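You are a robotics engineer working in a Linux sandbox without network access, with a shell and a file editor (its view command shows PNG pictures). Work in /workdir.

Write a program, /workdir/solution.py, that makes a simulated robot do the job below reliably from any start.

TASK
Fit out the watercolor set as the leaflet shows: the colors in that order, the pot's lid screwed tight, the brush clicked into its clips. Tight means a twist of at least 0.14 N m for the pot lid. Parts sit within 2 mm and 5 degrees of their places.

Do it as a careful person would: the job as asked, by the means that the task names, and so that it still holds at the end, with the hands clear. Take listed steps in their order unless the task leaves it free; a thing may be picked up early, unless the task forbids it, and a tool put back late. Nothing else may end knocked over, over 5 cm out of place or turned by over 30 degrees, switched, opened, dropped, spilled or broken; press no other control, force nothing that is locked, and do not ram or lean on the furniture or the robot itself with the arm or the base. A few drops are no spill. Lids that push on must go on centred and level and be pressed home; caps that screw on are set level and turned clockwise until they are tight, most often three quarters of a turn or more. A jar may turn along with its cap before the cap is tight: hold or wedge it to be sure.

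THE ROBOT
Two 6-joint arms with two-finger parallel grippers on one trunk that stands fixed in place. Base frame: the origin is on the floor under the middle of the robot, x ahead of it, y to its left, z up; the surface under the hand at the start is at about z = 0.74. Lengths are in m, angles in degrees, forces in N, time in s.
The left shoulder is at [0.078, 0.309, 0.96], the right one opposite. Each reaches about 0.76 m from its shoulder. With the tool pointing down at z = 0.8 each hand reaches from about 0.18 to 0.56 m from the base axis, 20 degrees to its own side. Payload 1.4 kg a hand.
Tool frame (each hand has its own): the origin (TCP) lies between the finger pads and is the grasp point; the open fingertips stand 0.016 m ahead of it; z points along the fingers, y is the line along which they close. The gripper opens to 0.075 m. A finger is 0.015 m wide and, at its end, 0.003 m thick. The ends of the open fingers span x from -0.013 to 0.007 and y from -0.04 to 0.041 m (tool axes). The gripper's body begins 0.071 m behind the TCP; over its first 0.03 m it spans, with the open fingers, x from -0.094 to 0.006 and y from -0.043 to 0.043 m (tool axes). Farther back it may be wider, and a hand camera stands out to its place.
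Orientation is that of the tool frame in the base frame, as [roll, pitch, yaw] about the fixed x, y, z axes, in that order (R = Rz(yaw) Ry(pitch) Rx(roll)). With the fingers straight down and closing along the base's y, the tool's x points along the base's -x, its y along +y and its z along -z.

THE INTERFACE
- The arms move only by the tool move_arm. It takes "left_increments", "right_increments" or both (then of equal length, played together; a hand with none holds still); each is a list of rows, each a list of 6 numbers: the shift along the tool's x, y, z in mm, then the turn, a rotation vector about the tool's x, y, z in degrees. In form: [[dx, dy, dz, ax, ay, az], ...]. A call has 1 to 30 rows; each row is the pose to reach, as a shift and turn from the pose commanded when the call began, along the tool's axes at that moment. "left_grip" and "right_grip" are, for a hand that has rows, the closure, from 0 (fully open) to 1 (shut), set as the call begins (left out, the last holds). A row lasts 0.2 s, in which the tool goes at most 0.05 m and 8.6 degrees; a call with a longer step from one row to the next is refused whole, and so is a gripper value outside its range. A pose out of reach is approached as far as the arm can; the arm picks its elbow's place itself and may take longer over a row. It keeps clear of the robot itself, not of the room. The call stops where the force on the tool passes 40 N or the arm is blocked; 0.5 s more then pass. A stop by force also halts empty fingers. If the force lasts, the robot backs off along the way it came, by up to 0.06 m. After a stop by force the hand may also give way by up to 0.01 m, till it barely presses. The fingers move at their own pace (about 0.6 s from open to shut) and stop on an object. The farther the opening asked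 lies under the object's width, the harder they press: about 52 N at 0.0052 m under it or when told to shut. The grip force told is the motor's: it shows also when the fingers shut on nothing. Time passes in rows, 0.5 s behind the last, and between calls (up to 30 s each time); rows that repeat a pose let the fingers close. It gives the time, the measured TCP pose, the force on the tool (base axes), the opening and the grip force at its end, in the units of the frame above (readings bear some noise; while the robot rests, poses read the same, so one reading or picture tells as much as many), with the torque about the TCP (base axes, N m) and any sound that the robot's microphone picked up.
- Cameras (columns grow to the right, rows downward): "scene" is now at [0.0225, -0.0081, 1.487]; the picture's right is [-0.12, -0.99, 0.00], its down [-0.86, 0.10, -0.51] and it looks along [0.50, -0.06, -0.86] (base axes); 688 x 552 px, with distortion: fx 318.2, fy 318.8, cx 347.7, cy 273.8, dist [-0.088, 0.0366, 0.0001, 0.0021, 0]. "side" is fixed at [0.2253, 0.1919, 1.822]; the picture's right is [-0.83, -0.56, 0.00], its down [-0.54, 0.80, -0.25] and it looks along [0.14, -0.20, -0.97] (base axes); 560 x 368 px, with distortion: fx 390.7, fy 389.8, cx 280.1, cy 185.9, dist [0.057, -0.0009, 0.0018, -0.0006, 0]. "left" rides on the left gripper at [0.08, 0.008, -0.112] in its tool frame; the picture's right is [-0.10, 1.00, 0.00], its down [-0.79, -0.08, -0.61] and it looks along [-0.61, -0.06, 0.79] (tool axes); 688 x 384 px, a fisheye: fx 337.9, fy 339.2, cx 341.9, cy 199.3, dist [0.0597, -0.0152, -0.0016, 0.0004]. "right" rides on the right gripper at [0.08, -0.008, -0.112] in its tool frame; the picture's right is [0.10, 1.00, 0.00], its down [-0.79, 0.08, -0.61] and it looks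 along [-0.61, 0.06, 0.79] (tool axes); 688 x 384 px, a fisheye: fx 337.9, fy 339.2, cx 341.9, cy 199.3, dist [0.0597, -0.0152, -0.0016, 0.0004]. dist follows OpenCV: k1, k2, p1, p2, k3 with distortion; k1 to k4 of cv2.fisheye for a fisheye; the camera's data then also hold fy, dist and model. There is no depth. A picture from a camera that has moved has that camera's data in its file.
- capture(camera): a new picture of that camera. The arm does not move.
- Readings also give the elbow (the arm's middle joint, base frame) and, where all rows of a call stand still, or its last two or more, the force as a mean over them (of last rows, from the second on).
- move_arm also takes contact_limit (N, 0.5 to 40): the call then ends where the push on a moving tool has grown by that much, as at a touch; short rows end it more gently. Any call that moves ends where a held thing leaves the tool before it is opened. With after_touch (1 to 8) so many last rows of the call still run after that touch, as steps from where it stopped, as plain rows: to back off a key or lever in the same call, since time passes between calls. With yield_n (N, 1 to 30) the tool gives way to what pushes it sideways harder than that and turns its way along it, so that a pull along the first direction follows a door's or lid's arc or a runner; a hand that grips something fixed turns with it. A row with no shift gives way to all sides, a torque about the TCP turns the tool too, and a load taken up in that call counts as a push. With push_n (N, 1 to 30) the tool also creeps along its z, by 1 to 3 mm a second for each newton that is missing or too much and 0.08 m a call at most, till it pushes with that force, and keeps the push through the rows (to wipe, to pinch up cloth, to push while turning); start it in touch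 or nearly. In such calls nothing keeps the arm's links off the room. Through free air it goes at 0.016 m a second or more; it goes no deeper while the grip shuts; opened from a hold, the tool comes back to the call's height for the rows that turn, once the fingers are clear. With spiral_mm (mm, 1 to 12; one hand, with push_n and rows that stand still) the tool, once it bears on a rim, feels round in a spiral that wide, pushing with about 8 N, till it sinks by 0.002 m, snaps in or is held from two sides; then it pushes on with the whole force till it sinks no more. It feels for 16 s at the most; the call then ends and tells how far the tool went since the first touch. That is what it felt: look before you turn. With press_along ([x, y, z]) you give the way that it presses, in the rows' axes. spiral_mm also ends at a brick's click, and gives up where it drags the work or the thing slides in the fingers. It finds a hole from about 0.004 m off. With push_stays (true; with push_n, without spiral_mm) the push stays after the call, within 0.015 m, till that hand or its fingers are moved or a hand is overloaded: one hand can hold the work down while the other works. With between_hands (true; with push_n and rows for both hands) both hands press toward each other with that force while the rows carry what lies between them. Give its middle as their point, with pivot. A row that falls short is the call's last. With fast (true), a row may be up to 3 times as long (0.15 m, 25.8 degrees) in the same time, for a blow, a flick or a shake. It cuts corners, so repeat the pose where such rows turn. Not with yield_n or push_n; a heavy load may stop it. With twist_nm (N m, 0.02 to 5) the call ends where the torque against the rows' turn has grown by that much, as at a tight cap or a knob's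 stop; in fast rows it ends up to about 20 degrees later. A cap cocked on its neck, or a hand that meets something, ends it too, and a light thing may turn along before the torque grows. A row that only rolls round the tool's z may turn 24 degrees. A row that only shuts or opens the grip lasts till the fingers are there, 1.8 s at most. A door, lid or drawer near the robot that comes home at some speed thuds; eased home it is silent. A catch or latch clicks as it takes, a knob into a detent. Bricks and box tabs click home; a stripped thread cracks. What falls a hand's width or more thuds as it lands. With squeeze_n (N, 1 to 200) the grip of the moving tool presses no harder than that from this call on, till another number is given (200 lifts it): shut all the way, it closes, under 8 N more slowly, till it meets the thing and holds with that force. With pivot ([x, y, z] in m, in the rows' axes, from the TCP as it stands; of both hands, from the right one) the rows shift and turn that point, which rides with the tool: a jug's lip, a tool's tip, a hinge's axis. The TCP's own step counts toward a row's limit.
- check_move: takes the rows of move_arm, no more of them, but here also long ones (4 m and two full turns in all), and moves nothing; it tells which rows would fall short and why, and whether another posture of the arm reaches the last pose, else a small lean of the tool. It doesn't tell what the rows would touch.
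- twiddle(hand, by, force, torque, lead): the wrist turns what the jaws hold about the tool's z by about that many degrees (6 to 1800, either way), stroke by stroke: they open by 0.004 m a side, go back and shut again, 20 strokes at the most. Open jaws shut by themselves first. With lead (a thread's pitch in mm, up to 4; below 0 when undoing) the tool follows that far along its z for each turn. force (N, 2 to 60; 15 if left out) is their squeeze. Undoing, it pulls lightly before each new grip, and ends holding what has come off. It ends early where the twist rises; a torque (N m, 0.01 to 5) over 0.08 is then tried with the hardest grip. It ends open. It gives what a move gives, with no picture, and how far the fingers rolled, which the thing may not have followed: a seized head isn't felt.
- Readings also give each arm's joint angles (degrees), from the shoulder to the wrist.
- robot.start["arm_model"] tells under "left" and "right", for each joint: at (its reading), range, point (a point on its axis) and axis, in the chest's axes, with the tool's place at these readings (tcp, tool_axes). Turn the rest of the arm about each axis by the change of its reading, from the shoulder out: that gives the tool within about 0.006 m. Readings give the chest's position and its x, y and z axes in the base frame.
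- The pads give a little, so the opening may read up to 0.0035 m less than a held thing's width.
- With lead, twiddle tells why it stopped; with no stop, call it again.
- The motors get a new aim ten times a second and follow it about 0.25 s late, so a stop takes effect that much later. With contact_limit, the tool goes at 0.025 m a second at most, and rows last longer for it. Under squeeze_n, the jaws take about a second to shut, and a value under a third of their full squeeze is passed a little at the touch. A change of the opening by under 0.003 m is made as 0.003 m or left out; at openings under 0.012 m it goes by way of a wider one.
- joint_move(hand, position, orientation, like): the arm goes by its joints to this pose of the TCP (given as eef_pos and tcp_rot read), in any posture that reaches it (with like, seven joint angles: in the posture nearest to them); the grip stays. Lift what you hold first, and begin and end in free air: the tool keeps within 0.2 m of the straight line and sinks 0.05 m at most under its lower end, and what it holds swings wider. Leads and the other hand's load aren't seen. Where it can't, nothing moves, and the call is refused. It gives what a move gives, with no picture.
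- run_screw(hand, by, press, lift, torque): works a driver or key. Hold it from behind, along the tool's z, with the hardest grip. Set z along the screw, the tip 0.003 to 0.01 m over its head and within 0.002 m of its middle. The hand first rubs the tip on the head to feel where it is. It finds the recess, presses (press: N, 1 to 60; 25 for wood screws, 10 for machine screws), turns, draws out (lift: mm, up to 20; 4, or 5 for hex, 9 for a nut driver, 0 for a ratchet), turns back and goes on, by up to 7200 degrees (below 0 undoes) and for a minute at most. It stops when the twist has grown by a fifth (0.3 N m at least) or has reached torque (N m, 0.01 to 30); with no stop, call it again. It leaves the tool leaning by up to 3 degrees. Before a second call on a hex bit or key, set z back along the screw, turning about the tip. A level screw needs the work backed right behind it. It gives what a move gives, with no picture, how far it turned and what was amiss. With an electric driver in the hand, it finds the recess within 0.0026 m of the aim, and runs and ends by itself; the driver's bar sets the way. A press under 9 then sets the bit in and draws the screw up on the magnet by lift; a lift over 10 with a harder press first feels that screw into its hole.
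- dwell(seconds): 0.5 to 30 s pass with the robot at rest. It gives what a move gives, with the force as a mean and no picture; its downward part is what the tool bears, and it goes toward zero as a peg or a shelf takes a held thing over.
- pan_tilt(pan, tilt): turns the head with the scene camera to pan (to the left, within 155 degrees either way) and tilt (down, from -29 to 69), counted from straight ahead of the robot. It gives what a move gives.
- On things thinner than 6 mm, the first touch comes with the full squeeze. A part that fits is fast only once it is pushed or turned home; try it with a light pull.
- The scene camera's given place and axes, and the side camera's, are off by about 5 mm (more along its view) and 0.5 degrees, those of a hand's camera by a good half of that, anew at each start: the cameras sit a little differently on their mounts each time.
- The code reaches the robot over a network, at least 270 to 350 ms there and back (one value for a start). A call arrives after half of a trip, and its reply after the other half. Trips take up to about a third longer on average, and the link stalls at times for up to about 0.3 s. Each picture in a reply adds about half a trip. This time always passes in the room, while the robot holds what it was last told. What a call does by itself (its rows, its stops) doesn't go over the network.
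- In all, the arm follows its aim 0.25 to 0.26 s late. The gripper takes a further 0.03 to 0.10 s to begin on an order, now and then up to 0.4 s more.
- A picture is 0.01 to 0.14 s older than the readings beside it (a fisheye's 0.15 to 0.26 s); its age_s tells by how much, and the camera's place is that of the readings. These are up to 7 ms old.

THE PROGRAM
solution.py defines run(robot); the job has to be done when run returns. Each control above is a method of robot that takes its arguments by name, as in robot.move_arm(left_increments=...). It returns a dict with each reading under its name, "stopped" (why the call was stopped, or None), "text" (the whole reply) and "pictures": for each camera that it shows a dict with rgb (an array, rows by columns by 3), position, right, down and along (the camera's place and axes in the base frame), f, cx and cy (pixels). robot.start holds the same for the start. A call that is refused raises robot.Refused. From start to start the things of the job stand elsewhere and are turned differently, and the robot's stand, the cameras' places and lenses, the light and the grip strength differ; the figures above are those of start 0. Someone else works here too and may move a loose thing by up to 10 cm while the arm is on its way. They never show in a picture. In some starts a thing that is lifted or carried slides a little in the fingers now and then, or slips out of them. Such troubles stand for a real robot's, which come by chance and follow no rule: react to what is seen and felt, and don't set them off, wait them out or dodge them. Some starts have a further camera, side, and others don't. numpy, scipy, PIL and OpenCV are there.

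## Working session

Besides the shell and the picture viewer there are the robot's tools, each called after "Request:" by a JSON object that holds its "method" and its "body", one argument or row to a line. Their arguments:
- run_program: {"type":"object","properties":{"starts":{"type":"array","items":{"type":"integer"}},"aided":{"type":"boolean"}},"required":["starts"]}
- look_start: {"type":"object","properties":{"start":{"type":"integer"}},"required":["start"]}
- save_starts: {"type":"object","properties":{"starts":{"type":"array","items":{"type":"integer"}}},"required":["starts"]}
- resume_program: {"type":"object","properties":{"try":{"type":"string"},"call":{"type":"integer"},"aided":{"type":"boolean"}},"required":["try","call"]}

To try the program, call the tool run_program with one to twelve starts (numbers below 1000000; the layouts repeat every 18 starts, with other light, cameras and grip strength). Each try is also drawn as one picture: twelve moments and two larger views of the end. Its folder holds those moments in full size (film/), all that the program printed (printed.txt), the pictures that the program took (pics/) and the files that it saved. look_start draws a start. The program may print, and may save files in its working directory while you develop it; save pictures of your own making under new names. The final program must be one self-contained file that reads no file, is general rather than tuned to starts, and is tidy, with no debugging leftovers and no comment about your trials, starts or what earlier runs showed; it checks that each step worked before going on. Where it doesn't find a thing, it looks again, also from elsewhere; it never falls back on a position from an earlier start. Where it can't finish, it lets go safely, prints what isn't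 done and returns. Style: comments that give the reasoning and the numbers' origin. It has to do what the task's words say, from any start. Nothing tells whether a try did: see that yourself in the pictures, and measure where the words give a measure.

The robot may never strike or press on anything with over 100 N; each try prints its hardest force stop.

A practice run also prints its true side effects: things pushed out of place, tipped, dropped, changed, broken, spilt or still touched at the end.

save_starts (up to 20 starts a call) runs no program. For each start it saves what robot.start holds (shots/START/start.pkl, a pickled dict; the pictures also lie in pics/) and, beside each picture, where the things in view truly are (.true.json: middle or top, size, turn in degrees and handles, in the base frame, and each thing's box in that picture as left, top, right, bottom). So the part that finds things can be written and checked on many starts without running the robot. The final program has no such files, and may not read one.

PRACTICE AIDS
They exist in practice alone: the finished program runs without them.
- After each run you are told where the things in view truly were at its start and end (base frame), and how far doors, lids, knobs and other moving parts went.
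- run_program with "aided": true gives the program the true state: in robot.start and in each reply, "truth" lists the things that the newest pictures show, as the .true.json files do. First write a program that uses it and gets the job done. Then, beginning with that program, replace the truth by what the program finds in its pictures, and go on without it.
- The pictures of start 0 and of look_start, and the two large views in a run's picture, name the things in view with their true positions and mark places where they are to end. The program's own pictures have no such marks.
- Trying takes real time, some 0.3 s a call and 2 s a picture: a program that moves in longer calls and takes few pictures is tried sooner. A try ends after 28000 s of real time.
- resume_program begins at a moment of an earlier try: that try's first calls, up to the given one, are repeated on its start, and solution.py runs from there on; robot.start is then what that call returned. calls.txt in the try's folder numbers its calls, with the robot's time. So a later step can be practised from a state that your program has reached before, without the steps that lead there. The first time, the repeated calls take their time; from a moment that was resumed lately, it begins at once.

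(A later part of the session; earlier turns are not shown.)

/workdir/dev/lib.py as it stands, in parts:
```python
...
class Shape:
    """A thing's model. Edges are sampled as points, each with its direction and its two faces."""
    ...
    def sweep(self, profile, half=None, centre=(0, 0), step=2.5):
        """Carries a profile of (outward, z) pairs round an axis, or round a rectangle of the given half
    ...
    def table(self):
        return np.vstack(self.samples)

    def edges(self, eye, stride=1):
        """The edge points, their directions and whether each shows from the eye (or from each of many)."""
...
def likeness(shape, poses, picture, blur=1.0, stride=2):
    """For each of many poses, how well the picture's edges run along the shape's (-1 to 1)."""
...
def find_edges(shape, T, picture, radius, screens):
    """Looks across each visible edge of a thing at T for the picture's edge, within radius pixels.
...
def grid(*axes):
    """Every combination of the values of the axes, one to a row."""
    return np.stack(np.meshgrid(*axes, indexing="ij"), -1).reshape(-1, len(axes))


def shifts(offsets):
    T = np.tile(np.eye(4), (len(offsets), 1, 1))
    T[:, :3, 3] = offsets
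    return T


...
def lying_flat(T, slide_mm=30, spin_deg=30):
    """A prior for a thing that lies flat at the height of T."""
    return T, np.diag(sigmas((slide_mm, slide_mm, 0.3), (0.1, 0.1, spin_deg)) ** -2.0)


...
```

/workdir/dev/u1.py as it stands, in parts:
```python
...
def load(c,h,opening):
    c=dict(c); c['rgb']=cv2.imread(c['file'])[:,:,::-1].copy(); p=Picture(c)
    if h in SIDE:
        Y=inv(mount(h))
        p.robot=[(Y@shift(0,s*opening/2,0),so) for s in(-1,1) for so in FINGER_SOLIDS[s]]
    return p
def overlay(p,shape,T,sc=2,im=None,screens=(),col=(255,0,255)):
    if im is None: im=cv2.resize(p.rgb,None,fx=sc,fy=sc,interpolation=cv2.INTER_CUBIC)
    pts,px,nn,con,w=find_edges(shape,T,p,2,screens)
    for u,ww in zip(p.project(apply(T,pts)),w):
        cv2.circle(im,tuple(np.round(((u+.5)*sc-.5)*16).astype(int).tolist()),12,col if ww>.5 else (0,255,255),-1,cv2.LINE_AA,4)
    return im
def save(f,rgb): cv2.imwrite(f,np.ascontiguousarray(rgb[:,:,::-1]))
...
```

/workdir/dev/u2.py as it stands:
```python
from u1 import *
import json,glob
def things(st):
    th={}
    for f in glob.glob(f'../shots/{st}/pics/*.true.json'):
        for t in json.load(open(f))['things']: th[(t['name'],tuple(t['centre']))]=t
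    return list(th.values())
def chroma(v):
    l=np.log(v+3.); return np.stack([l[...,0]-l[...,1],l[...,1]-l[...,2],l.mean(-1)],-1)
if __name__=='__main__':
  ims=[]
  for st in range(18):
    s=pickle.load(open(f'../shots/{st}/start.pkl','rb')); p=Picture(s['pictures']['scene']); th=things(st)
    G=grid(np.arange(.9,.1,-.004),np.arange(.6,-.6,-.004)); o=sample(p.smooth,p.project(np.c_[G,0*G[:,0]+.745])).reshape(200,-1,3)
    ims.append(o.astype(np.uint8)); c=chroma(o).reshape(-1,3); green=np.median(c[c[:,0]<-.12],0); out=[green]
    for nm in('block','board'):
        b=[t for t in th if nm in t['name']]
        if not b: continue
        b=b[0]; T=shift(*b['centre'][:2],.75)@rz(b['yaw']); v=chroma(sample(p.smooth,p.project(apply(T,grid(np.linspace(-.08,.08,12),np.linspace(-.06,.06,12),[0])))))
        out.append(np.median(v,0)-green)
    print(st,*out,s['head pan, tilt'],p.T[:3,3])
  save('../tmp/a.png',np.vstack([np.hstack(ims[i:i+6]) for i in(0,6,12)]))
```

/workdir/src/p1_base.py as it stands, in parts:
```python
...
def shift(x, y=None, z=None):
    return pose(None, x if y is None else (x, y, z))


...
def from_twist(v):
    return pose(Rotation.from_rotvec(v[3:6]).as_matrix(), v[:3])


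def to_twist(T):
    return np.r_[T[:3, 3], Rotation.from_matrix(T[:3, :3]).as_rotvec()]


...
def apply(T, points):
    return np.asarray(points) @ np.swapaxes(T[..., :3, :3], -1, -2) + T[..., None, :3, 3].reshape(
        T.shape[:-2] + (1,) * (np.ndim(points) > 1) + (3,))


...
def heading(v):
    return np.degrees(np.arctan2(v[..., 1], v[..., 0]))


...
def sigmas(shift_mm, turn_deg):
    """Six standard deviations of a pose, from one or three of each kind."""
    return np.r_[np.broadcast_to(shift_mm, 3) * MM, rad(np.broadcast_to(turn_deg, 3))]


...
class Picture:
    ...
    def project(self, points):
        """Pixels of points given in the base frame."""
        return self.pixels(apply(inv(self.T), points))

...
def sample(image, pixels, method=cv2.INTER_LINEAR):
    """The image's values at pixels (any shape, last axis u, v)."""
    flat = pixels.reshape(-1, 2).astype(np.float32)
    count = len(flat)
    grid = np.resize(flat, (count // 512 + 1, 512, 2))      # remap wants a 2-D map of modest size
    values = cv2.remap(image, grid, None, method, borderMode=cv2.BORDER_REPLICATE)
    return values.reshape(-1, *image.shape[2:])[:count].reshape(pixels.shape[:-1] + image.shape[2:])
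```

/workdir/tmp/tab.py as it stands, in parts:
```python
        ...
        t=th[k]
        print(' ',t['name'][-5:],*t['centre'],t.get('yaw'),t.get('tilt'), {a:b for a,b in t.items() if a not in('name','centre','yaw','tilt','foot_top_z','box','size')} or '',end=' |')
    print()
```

Request:
{"method": "run_program", "body": {
  "starts": [8,4],
  "aided": true
}}

```text
start 8: the program ran to its end; ended at 326 s after 183 calls; force stops 0; side effects: none; picture: runs/007_start8/film.png
truly, at the start (base frame, m): paint set block middle [0.432, -0.013, 0.755], turned -97.0 degrees; pan rack middle [0.44, 0.253, 0.754], turned -90.0 degrees; pan rack middle [0.566, -0.163, 0.746], turned -1.0 degrees; watercolor cake middle [0.392, 0.227, 0.755], turned -175.0 degrees; watercolor cake middle [0.623, 0.168, 0.747], turned 50.0 degrees; watercolor cake middle [0.366, 0.279, 0.755], turned -87.0 degrees; watercolor cake middle [0.229, 0.232, 0.747], turned 68.0 degrees; watercolor cake middle [0.235, -0.108, 0.747], turned -132.0 degrees; watercolor cake middle [0.292, -0.014, 0.747], turned -108.0 degrees; watercolor cake middle [0.393, 0.359, 0.755], turned 6.0 degrees; watercolor cake middle [0.307, 0.237, 0.755], turned -176.0 degrees; water pot middle [0.579, -0.265, 0.763], turned -91.0 degrees; mixing dish middle [0.351, -0.242, 0.757], turned -143.0 degrees; pot lid middle [0.532, -0.393, 0.746], turned -3.0 degrees; travel brush middle [0.3, -0.273, 0.761], turned -87.0 degrees; pan board middle [0.4, 0.253, 0.744], turned -90.0 degrees
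truly, at the end (base frame, m): paint set block middle [0.432, -0.013, 0.755], turned -97.0 degrees; pan rack middle [0.44, 0.253, 0.754], turned -90.0 degrees; pan rack middle [0.566, -0.163, 0.746], turned -1.0 degrees; watercolor cake middle [0.392, 0.227, 0.755], turned -175.0 degrees; watercolor cake middle [0.623, 0.168, 0.747], turned 50.0 degrees; watercolor cake middle [0.366, 0.279, 0.755], turned -87.0 degrees; watercolor cake middle [0.229, 0.232, 0.747], turned 68.0 degrees; watercolor cake middle [0.235, -0.108, 0.747], turned -132.0 degrees; watercolor cake middle [0.292, -0.014, 0.747], turned -108.0 degrees; watercolor cake middle [0.393, 0.359, 0.755], turned 6.0 degrees; watercolor cake middle [0.307, 0.237, 0.755], turned -176.0 degrees; water pot middle [0.579, -0.265, 0.763], turned -91.0 degrees; mixing dish middle [0.351, -0.242, 0.757], turned -143.0 degrees; pot lid middle [0.532, -0.393, 0.746], turned -3.0 degrees; travel brush middle [0.3, -0.273, 0.761], turned -87.0 degrees; yellow t-shirt middle [0.422, -0.523, 0.762], its own corners (two of the hem, then the upper outer ends) [[0.371, -0.53, 0.745], [0.39, -0.521, 0.742], [0.46, -0.58, 0.741], [0.338, -0.445, 0.741]], the middle of its top edge [0.47, -0.479, 0.742], 22% lying open
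 here)
0.3 0 0.84 left hand would fall short: row 15, 16, 17, 18, 19, 20, 21, 22, 23, 24, 25 (row 15: the arm would meet the robot's body; short by 0.009 m and 0.0 degrees; no clear posture reaches the last pose from here)
0.3 0 0.9 left hand would fall short: row 16, 17, 18, 19, 20, 21, 22, 23, 24, 25 (row 16: the arm would meet the robot's body; short by 0.004 m and 0.0 degrees; no clear posture reaches the last pose from here)
0.15 0 0.76 left hand would fall short: row 21, 22, 23, 24, 25 (row 21: the arm would meet the robot's body; short by 0.012 m and 0.0 degrees; no clear posture reaches the last pose from here)
0.15 90 0.76 left hand would fall short: row 15, 16, 17, 18, 19, 20, 21, 22, 23, 24, 25 (row 15: the arm would meet the robot's body; short by 0.007 m and 0.0 degrees; no clear posture reaches the last pose from here)
0.15 0 0.84 left hand would fall short: row 21, 22, 23, 24, 25 (row 21: the arm would meet the robot's body; short by 0.011 m and 0.0 degrees; no clear posture reaches the last pose from here)
0.15 0 0.9 every row is in reach
0 0 0.76 left hand would fall short: row 21, 22, 23, 24, 25 (row 21: the arm would meet the robot's body; short by 0.011 m and 0.0 degrees; no clear posture reaches the last pose from here)
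0 90 0.76 left hand would fall short: row 15, 16, 17, 18, 19, 20, 21, 22, 23, 24, 25 (row 15: the arm would meet the robot's body; short by 0.007 m and 0.0 degrees; no clear posture reaches the last pose from here)
0 0 0.84 left hand would fall short: row 21, 22, 23, 24, 25 (row 21: the arm would meet the robot's body; short by 0.011 m and 0.0 degrees; no clear posture reaches the last pose from here)
0 0 0.9 every row is in reach
-0.1 0 0.76 left hand would fall short: row 21, 22, 23, 24, 25 (row 21: the arm would meet the robot's body; short by 0.011 m and 0.0 degrees; no clear posture reaches the last pose from here)
-0.1 90 0.76 left hand would fall short: row 15, 16, 17, 18, 19, 20, 21, 22, 23, 24, 25 (row 15: the arm would meet the robot's body; short by 0.007 m and 0.0 degrees; no clear posture reaches the last pose from here)
-0.1 0 0.84 left hand would fall short: row 1, 21, 22, 23, 24, 25 (row 1: joint 4 at its end (1 is at the shoulder); short by 0.005 m and 0.0 degrees; no clear posture reaches the last pose from here)
-0.1 0 0.9 left hand would fall short: row 1, 2, 3, 4, 5 (row 1: joint 4 at its end (1 is at the shoulder); short by 0.034 m and 0.0 degrees; another posture of the arm reaches the last pose)

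start 4: the program ran to its end; ended at 135 s after 67 calls; force stops 0; side effects: none; picture: runs/007_start4/film.png
truly, at the start (base frame, m): paint set block middle [0.405, -0.085, 0.755], turned 83.0 degrees; pan rack middle [0.438, 0.161, 0.754], turned -89.0 degrees; pan rack middle [0.485, 0.288, 0.752], turned -13.0 degrees; watercolor cake middle [0.364, 0.134, 0.755], turned -92.0 degrees; watercolor cake middle [0.382, 0.079, 0.755], turned 27.0 degrees; watercolor cake middle [0.364, 0.186, 0.755], turned -86.0 degrees; watercolor cake middle [0.274, 0.105, 0.755], turned 167.0 degrees; watercolor cake middle [0.523, 0.081, 0.755], turned 170.0 degrees; watercolor cake middle [0.504, 0.18, 0.755], turned -31.0 degrees; watercolor cake middle [0.377, 0.26, 0.755], turned -157.0 degrees; watercolor cake middle [0.571, 0.014, 0.747], turned -174.0 degrees; water pot middle [0.558, -0.26, 0.758], turned 95.0 degrees; mixing dish middle [0.378, -0.319, 0.757], turned 116.0 degrees; pot lid middle [0.237, -0.316, 0.746], turned -109.0 degrees; travel brush middle [0.325, -0.335, 0.761], turned -90.0 degrees; pan board middle [0.398, 0.16, 0.744], turned -89.0 degrees
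truly, at the end (base frame, m): paint set block middle [0.405, -0.085, 0.755], turned 83.0 degrees; pan rack middle [0.438, 0.161, 0.754], turned -89.0 degrees; pan rack middle [0.485, 0.288, 0.752], turned -13.0 degrees; watercolor cake middle [0.364, 0.134, 0.755], turned -92.0 degrees; watercolor cake middle [0.382, 0.079, 0.755], turned 27.0 degrees; watercolor cake middle [0.364, 0.186, 0.755], turned -86.0 degrees; watercolor cake middle [0.274, 0.105, 0.755], turned 167.0 degrees; watercolor cake middle [0.523, 0.081, 0.755], turned 170.0 degrees; watercolor cake middle [0.504, 0.18, 0.755], turned -31.0 degrees; watercolor cake middle [0.377, 0.26, 0.755], turned -157.0 degrees; watercolor cake middle [0.571, 0.014, 0.747], turned -174.0 degrees; water pot middle [0.558, -0.26, 0.758], turned 95.0 degrees; mixing dish middle [0.378, -0.319, 0.757], turned 116.0 degrees; pot lid middle [0.237, -0.316, 0.746], turned -109.0 degrees; travel brush middle [0.325, -0.335, 0.761], turned -90.0 degrees; yellow t-shirt middle [0.422, -0.623, 0.762], its own corners (two of the hem, then the upper outer ends) [[0.371, -0.63, 0.745], [0.39, -0.621, 0.742], [0.46, -0.68, 0.741], [0.338, -0.545, 0.741]], the middle of its top edge [0.47, -0.579, 0.742], 22% lying open
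  view 0.76 438 [ 46.  42.  74.  50.  86. -14.]
  view 0.79 279 [  59.   52.   55.   68.  105. -110.]
  view 0.75 424 [ 42.  61.  37.  79.  76. -81.]
  view 0.72 459 [ 34.  45.  74.  51.  63. -71.]
  view 0.69 535 [ 49.  24. 110.  16.  93.   1.]
  view 0.73 471 [ 54.  47.  64.  60. 103.  50.]
  view 0.67 497 [ 64.  64.  36.  81. 121.  91.]
  view 0.74 252 [39. 57. 47. 74. 76. 96.]
  left over [1.15 0.48 0.61 0.44 0.93 0.15 0.39 0.77]
left True [ 4.95  1.01 -0.81  0.22 -0.84  0.37 -0.09  1.09 -0.2  -0.76 -1.56  2.65 -1.51 -0.03 -1.09 -0.06  0.07 -0.01]
  view 0.74 308 [ 31.  37.  79.  64.  89. -14.]
  view 0.75 533 [  14.   41.   80.   68.   61. -110.]
  view 0.76 273 [  45.   25.  101.   49.  104. -107.]
  view 0.71 449 [ 13.  24. 108.  41.  60. -76.]
  view 0.7 535 [ 33.   2. 138.   9.  91.   2.]
  view 0.76 438 [ 37.  19. 108.  41.  98.  35.]
  view 0.69 491 [ 52.  34.  92.  58. 119.  97.]
  view 0.72 253 [ 20.  24. 103.  48.  75. 110.]
  left over [1.13 0.78 0.92 0.83 0.8  0.34 0.84 1.11]
right True [ 7.94 -3.99 -1.11  0.02 -0.99 -0.03 -0.01  0.89  0.53 -0.49  0.1   1.03 -1.51  0.14 -1.28 -0.11  0.09 -0.01]
```

```bash
cd /workdir; grep -E "^-?[0-9.]+ -?[0-9]+ 0\.[789]" runs/007_start8/printed.txt | sed -E 's/left hand would fall short: row ([0-9]+)[^(]*/\1 /; s/; short by/ /; s/and 0.0 deg.*//' | cut -c1-110; grep -vE "^-?[0-9.]+ -?[0-9]+ 0\.[789]|view" runs/007_start8/printed.txt | cut -c1-200
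cd dev && cat > u4.py <<'E'
from u2 import *
def data(run):
    D=pickle.load(open(f'../runs/{run}/data.pkl','rb'))
    for e in D['survey']+D['close']: e[-1].smooth=cv2.GaussianBlur(e[-1].rgb.astype(np.float32),(0,0),.6)
    return D
def crop(p,c,half=70,sc=3,im=None):
    u=np.round(p.project(np.array(c,float)[None])[0]).astype(int)
    if im is None: im=cv2.resize(p.rgb,None,fx=sc,fy=sc,interpolation=cv2.INTER_CUBIC)
    im=cv2.copyMakeBorder(im,*[half*sc]*4,0); u=np.clip(u,0,[687,383])
    return im[u[1]*sc:(u[1]+2*half)*sc,u[0]*sc:(u[0]+2*half)*sc]
def gam(im,g=.7): return np.clip(255*(im/255.)**g,0,255).astype(np.uint8)
if __name__=='__main__':
    D=data('007_start8')
    rows=[]
    for nm in('cake','pot','lid','dish'):
        C=[e for e in D['close'] if e[0]==nm]; half={'cake':50,'pot':75,'lid':75,'dish':75}[nm]
        rows.append(np.hstack([gam(crop(p,c,half,300//2//half)) for _,c,p in C]))
    save('../tmp/a.png',np.vstack(rows))
E
python u4.py
```

```text
0.4 0 0.76 20 (row 20: the arm would meet the robot's body  0.007 m 
0.4 90 0.76 15 (row 15: the arm would meet the robot's body  0.007 m 
0.4 0 0.84 21 (row 21: the arm would meet the robot's body  0.011 m 
0.4 0 0.9 ld fall short: row 25 (row 25: the arm would meet the robot's body  0.005 m 
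0.3 0 0.76 17 (row 17: the arm would meet the robot's body  0.006 m 
0.3 90 0.76 15 (row 15: the arm would meet the robot's body  0.007 m 
0.3 0 0.84 15 (row 15: the arm would meet the robot's body  0.009 m 
0.3 0 0.9 16 (row 16: the arm would meet the robot's body  0.004 m 
0.15 0 0.76 21 (row 21: the arm would meet the robot's body  0.012 m 
0.15 90 0.76 15 (row 15: the arm would meet the robot's body  0.007 m 
0.15 0 0.84 21 (row 21: the arm would meet the robot's body  0.011 m 
0.15 0 0.9 every row is in reach
0 0 0.76 21 (row 21: the arm would meet the robot's body  0.011 m 
0 90 0.76 15 (row 15: the arm would meet the robot's body  0.007 m 
0 0 0.84 21 (row 21: the arm would meet the robot's body  0.011 m 
0 0 0.9 every row is in reach
-0.1 0 0.76 21 (row 21: the arm would meet the robot's body  0.011 m 
-0.1 90 0.76 15 (row 15: the arm would meet the robot's body  0.007 m 
-0.1 0 0.84 1 (row 1: joint 4 at its end (1 is at the shoulder)  0.005 m 
-0.1 0 0.9 1 (row 1: joint 4 at its end (1 is at the shoulder)  0.034 m 
  left over [0.79 0.67 1.19 0.64 0.5  0.57 0.7  0.93]
left True [-0.48  3.51 -0.83  0.02 -0.65 -0.51  0.13  0.89 -0.41 -2.77 -0.09  2.66 -1.62 -0.1  -0.88 -0.04  0.26 -0.  ]
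  left over [0.76 0.55 0.66 0.62 0.68 0.47 1.45 0.78]
right True [15.78 -4.1  -2.64  0.27 -0.72 -0.18 -0.05  0.87  0.1   1.5   0.47  2.78 -1.46  0.21 -1.17 -0.   -0.02 -0.  ]
```

View /workdir/tmp/a.png

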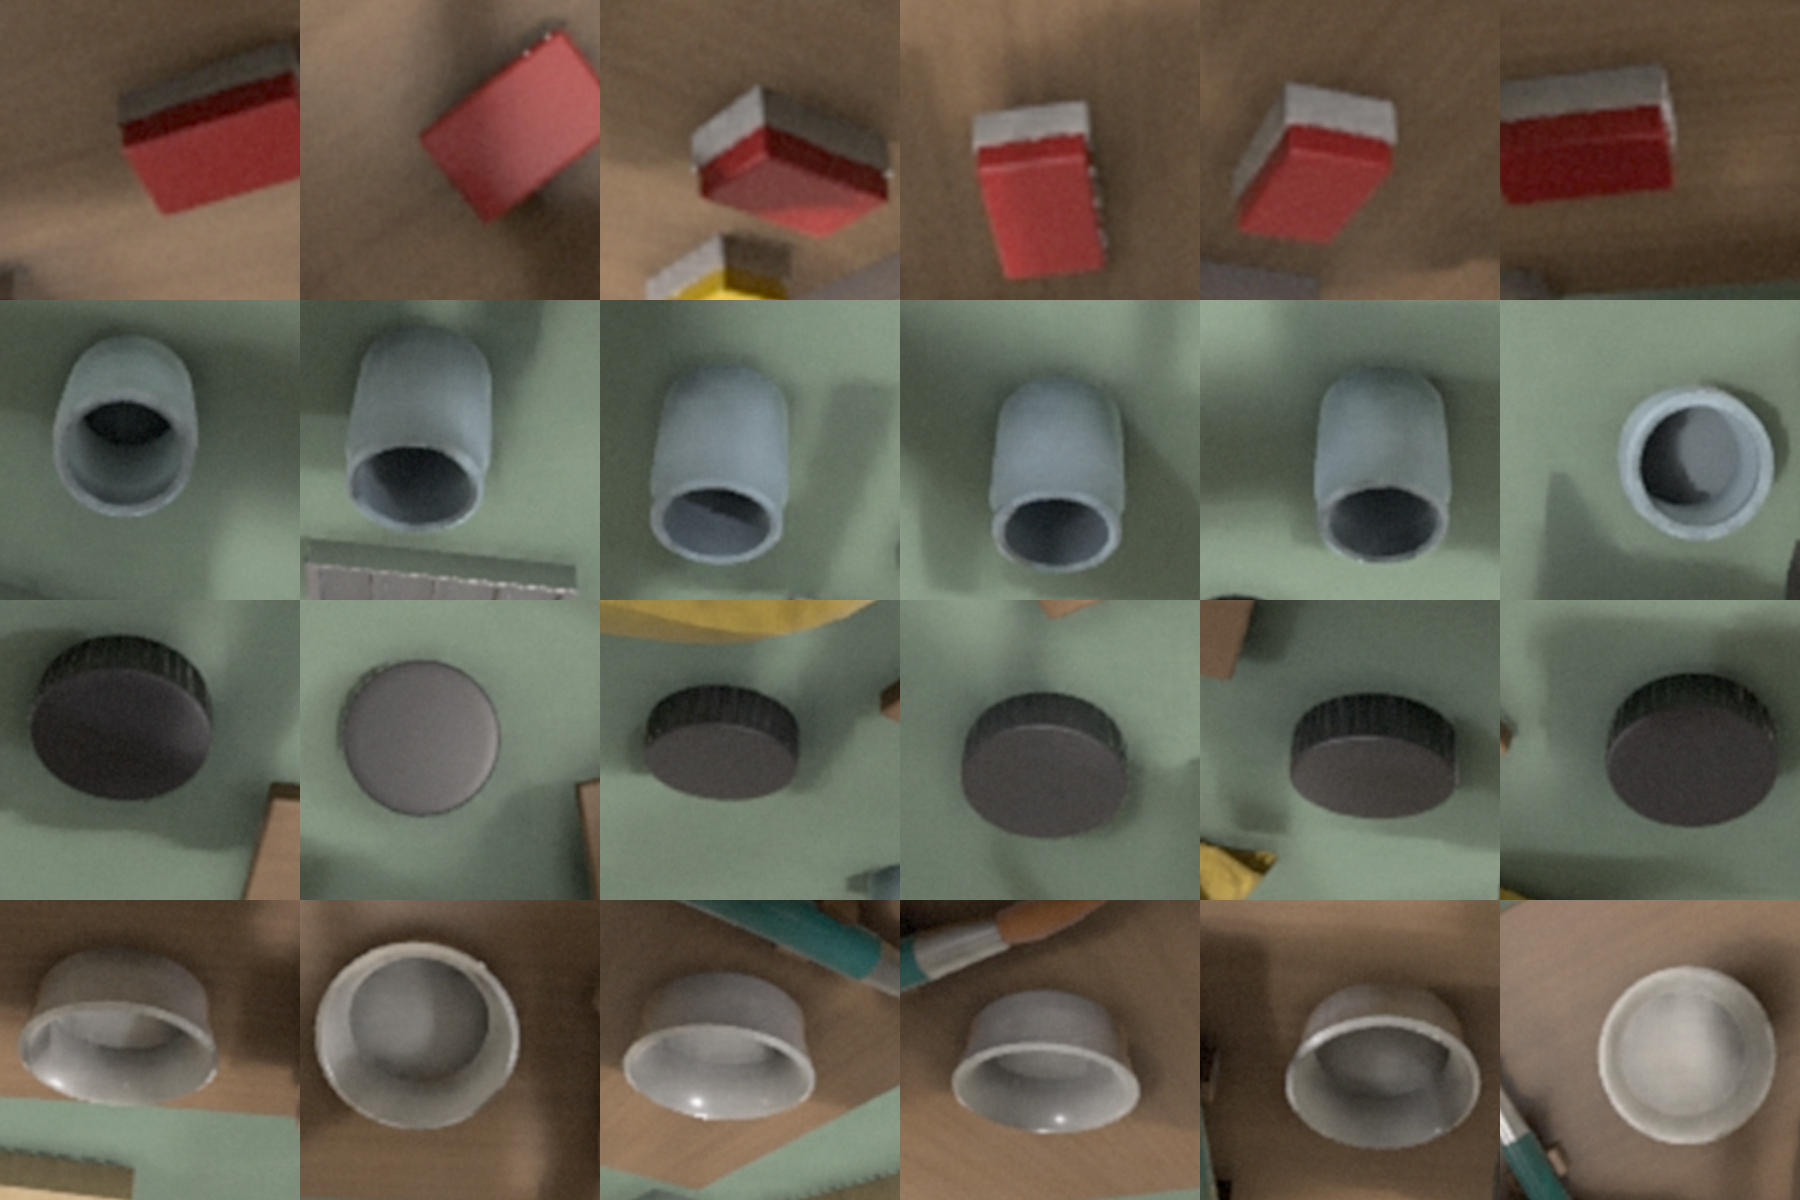

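```bash
cd /workdir/dev && cat > u5.py <<'E'
from u4 import *
D=data('007_start8'); rows=[]
for nm,ks in(('rack',(0,2,4)),('brush',(0,1,5)),('clips',(0,2,3))):
    C=[e for e in D['close'] if e[0]==nm]
    rows.append(np.hstack([gam(crop(C[k][2],C[k][1],140,2))[60:500] for k in ks]))
save('../tmp/a.png',np.vstack(rows))
E
python u5.py
```

```text
(no output)
```

View /workdir/tmp/a.png

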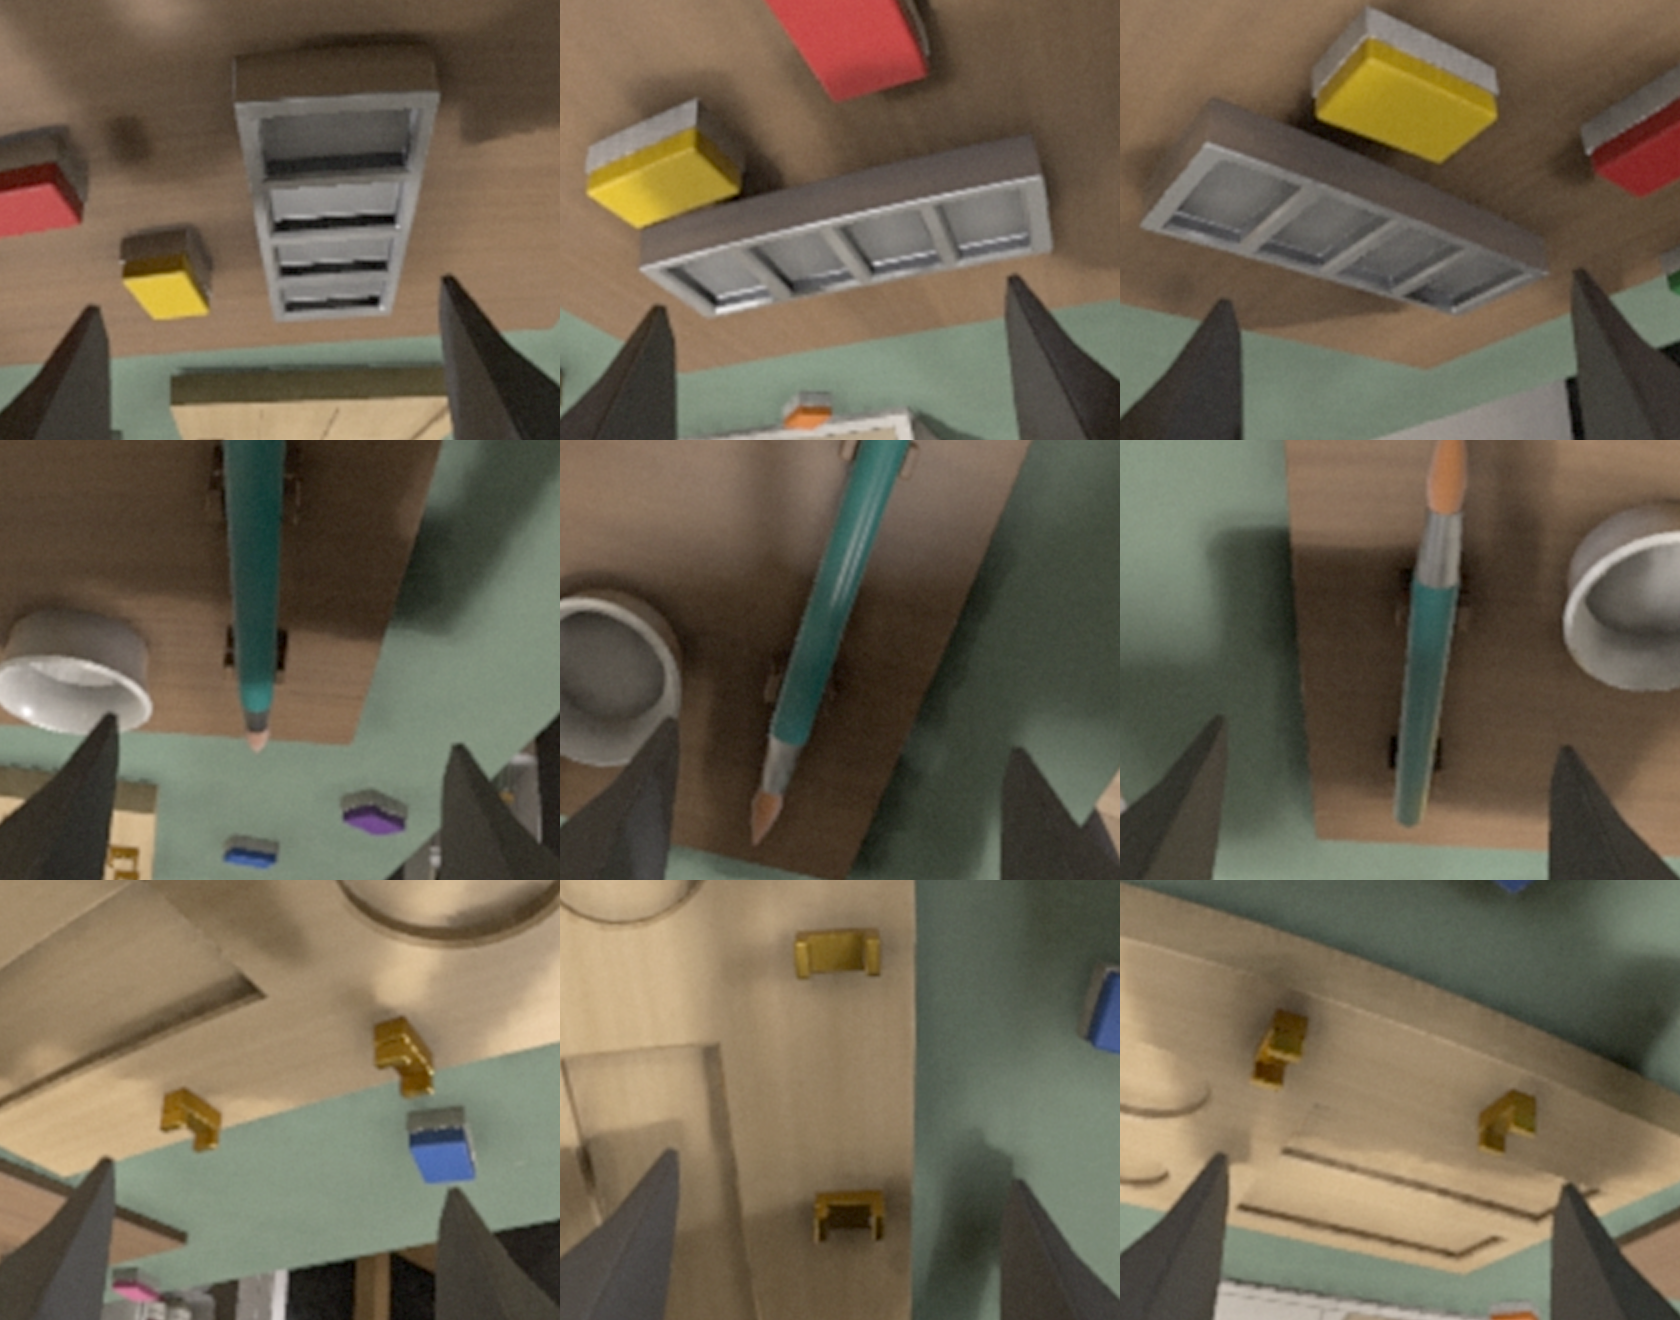

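```bash
cd /workdir/dev && cat > u6.py <<'E'
from u4 import *
D=data('007_start8')
def rack(g):
    s=Shape().sweep([(-5,0),(0,0),(0,g['h']),(-3,g['h'])],(g['L'],g['W']),step=3.1)
    for k in(-1.5,-.5,.5,1.5): s.sweep([(4,g['h']),(0,g['h']),(0,g['f']),(-8,g['f'])],(g['cx'],g['cy']),(k*g['p'],0),step=3.1)
    return s
def cake(g):
    return Shape().sweep([(-5,0),(0,0),(0,g['m']),(-.01,g['m']+.001),(-.02,g['h']),(-8,g['h'])],(g['L'],g['W']),step=1.7) if 0 else \
      Shape().sweep([(-5,0),(0,0),(0,g['m']),(-5,g['m']+.001)],(g['L'],g['W']),step=1.7).sweep([(0,g['m']),(0,g['h']),(-8,g['h'])],(g['l'],g['w']),step=1.7)
def pot(g):
    return Shape().sweep([(g['r']-9,0),(g['r0'],0),(g['r'],g['z0']),(g['r'],g['z1']),(g['n'],g['z1']+1),(g['n'],g['h']),(g['i'],g['h']),(g['i'],4)],step=2.3)
def lid(g): return Shape().sweep([(10,0),(g['r'],0),(g['r'],g['h']-.01),(g['t'],g['h']),(0,g['h'])] if 0 else [(10,0),(g['r'],0),(g['t'],g['h']),(0,g['h'])],step=2.3)
def dish(g): return Shape().sweep([(10,0),(g['r0'],0),(g['r1'],g['z1']),(g['r'],g['h']-1.5),(g['r'],g['h']),(g['i'],g['h']),(g['b'],g['f']),(0,g['f'])],step=2.3)
G=dict(rack=(rack,dict(h=13,L=53,W=19,f=6,cx=10.2,cy=15.7,p=25)),cake=(cake,dict(L=9.5,W=15,m=9,l=9,w=14.5,h=14)),
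 pot=(pot,dict(r=19,r0=18,z0=2,z1=35,n=17.5,h=46,i=14.5)),lid=(lid,dict(r=21.3,t=21,h=13)),dish=(dish,dict(r0=20,r1=21.5,z1=12,r=24,h=19,i=22,b=18,f=3)))
def solve(nm,radii=(4,3,2,2,2)):
    mk,g=G[nm]; g=dict(g); C=[e for e in D['close'] if e[0]==nm]; pics=[e[2] for e in C]; c=np.array(C[0][1])
    t=[t for t in D['truth'] if np.allclose(t['centre'],c)][0]
    T=shift(*c[:2],t['foot_top_z'][0])@rz(t['yaw']); sh=mk(g)
    poses=shifts(grid(np.arange(-14,14,1.5)*MM,np.arange(-14,14,1.5)*MM,[0]))@T
    T=poses[sum(likeness(sh,poses,p,1.5) for p in pics).argmax()]; z=T[2,3]
    keys=list(g); g0=np.array([g[k] for k in keys],float)
    for R in radii:
        sh=mk(g); pr=lying_flat(shift(*T[:2,3],z)@rz(heading(T[:3,0])))
        T=Fit(sh,T,pics,pr,(R,),wobble=sigmas(.01,.01)).T
        Ts=[Fit(sh,T,[p],(T,np.diag(sigmas(.8,.15)**-2.)),(R,),wobble=sigmas(.01,.01)).T for p in pics]
        n=len(keys); N=n+6+3*len(pics); A=np.diag(np.r_[np.full(n,1/2.**2),sigmas((30,30,.4),(.1,.1,5))**-2.,np.full(3*len(pics),(.7*MM)**-2)]); b=np.zeros(N)
        b[:n]=-(np.array([g[k] for k in keys])-g0)/2.**2
        shs=[]
        for k in keys: g2=dict(g); g2[k]+=1e-5; shs.append(mk(g2))
        for i,(p,Ti) in enumerate(zip(pics,Ts)):
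            pts,px,nn,con,w=find_edges(sh,Ti,p,R,()); eye=(inv(Ti)@p.T)[:3,3]; allp=sh.edges(eye)[0]
            idx=np.linalg.norm(pts[:,None]-allp,axis=-1).argmin(1)
            def miss(P,TT=Ti): return ((p.project(apply(TT,P))-px)*nn).sum(-1)
            m=miss(pts); J=np.zeros((len(m),N))
            for k,s2 in enumerate(shs):
                P2=s2.edges(eye)[0]
                if P2.shape==allp.shape: J[:,k]=(miss(P2[idx])-m)/1e-5
            for k in range(6): J[:,n+k]=(miss(pts,Ti@from_twist(np.eye(6)[k]*1e-6))-m)/1e-6
            J[:,n+6+3*i:n+9+3*i]=J[:,n:n+3]; b[n+6+3*i:n+9+3*i]-=to_twist(inv(T)@Ti)[:3]/(.7*MM)**2
            ww=w*np.clip(con/.08-.3,0,1)/(1+(m/(R/3))**2)/.8**2; A+=J.T@(J*ww[:,None]); b-=J.T@(ww*m)
        d=np.linalg.solve(A,b); sd=np.sqrt(np.diag(inv(A)))
        for k,x in zip(keys,d): g[k]+=x
    print(nm,{k:'%.2f~%.2f'%(g[k],s) for k,s in zip(keys,sd)})
    sh=mk(g); fs=[Fit(sh,Ti,[p],(T,np.diag(sigmas(.8,.15)**-2.)),(2,2),wobble=sigmas(.01,.01)) for p,Ti in zip(pics,Ts)]
    print('  support',np.array([f.support for f in fs]),'scatter',np.std([f.T[:3,3] for f in fs],0)*1e3)
    return sh,[f.T for f in fs],pics
if __name__=='__main__':
    rows=[]
    for nm in G:
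        sh,Ts,pics=solve(nm)
        if nm=='rack':
            ims=[]
            for T,p in list(zip(Ts,pics))[:6]:
                P=grid(np.arange(-22.5,22.5,.2)*MM,np.arange(-60,60,.2)*MM,[.013])[:,[1,0,2]]
                ims.append(gam(np.clip(sample(p.smooth,p.project(apply(T,P)),cv2.INTER_CUBIC),0,255).reshape(225,600,3)))
            rows+=[np.hstack(ims[:3]),np.hstack(ims[3:])]
        elif nm!='lid':
            half={'cake':37,'pot':75,'dish':75}[nm]; sc=300//2//half
            rows.append(np.hstack([cv2.resize(gam(crop(p,apply(T,(0,0,sh.table[:,2].max()/2)),half,sc,overlay(p,sh,T,sc))),(300,300)) for T,p in zip(Ts,pics)]))
    save('../tmp/a.png',np.vstack(rows))
E
python u6.py
```

```text
rack {'h': '12.86~0.11', 'L': '51.96~0.12', 'W': '18.56~0.05', 'f': '7.08~0.12', 'cx': '10.57~0.04', 'cy': '15.65~0.06', 'p': '24.63~0.06'}
  support [0.65 0.72 0.59 0.76 0.36 0.55] scatter [0.49 0.3  0.44]
cake {'L': '9.51~0.05', 'W': '14.81~0.06', 'm': '7.45~0.09', 'l': '8.79~0.04', 'w': '14.28~0.06', 'h': '12.59~0.10'}
  support [0.65 0.72 0.7  0.65 0.65 0.65] scatter [0.22 0.38 0.58]
pot {'r': '19.07~0.06', 'r0': '17.94~0.50', 'z0': '1.51~0.59', 'z1': '34.22~0.55', 'n': '17.45~0.05', 'h': '45.15~0.52', 'i': '14.24~0.05'}
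  support [0.66 0.55 0.62 0.62 0.56 0.82] scatter [0.25 0.4  0.21]
lid {'r': '21.50~0.09', 't': '21.19~0.05', 'h': '11.83~0.13'}
  support [0.83 0.67 0.78 0.81 0.83 0.77] scatter [0.41 0.38 0.36]
dish {'r0': '20.43~0.13', 'r1': '22.78~0.27', 'z1': '13.29~1.16', 'r': '23.81~0.06', 'h': '17.86~0.17', 'i': '22.18~0.06', 'b': '18.10~0.09', 'f': '2.50~0.19'}
  support [0.66 0.72 0.62 0.65 0.66 0.71] scatter [0.45 0.26 0.36]
```

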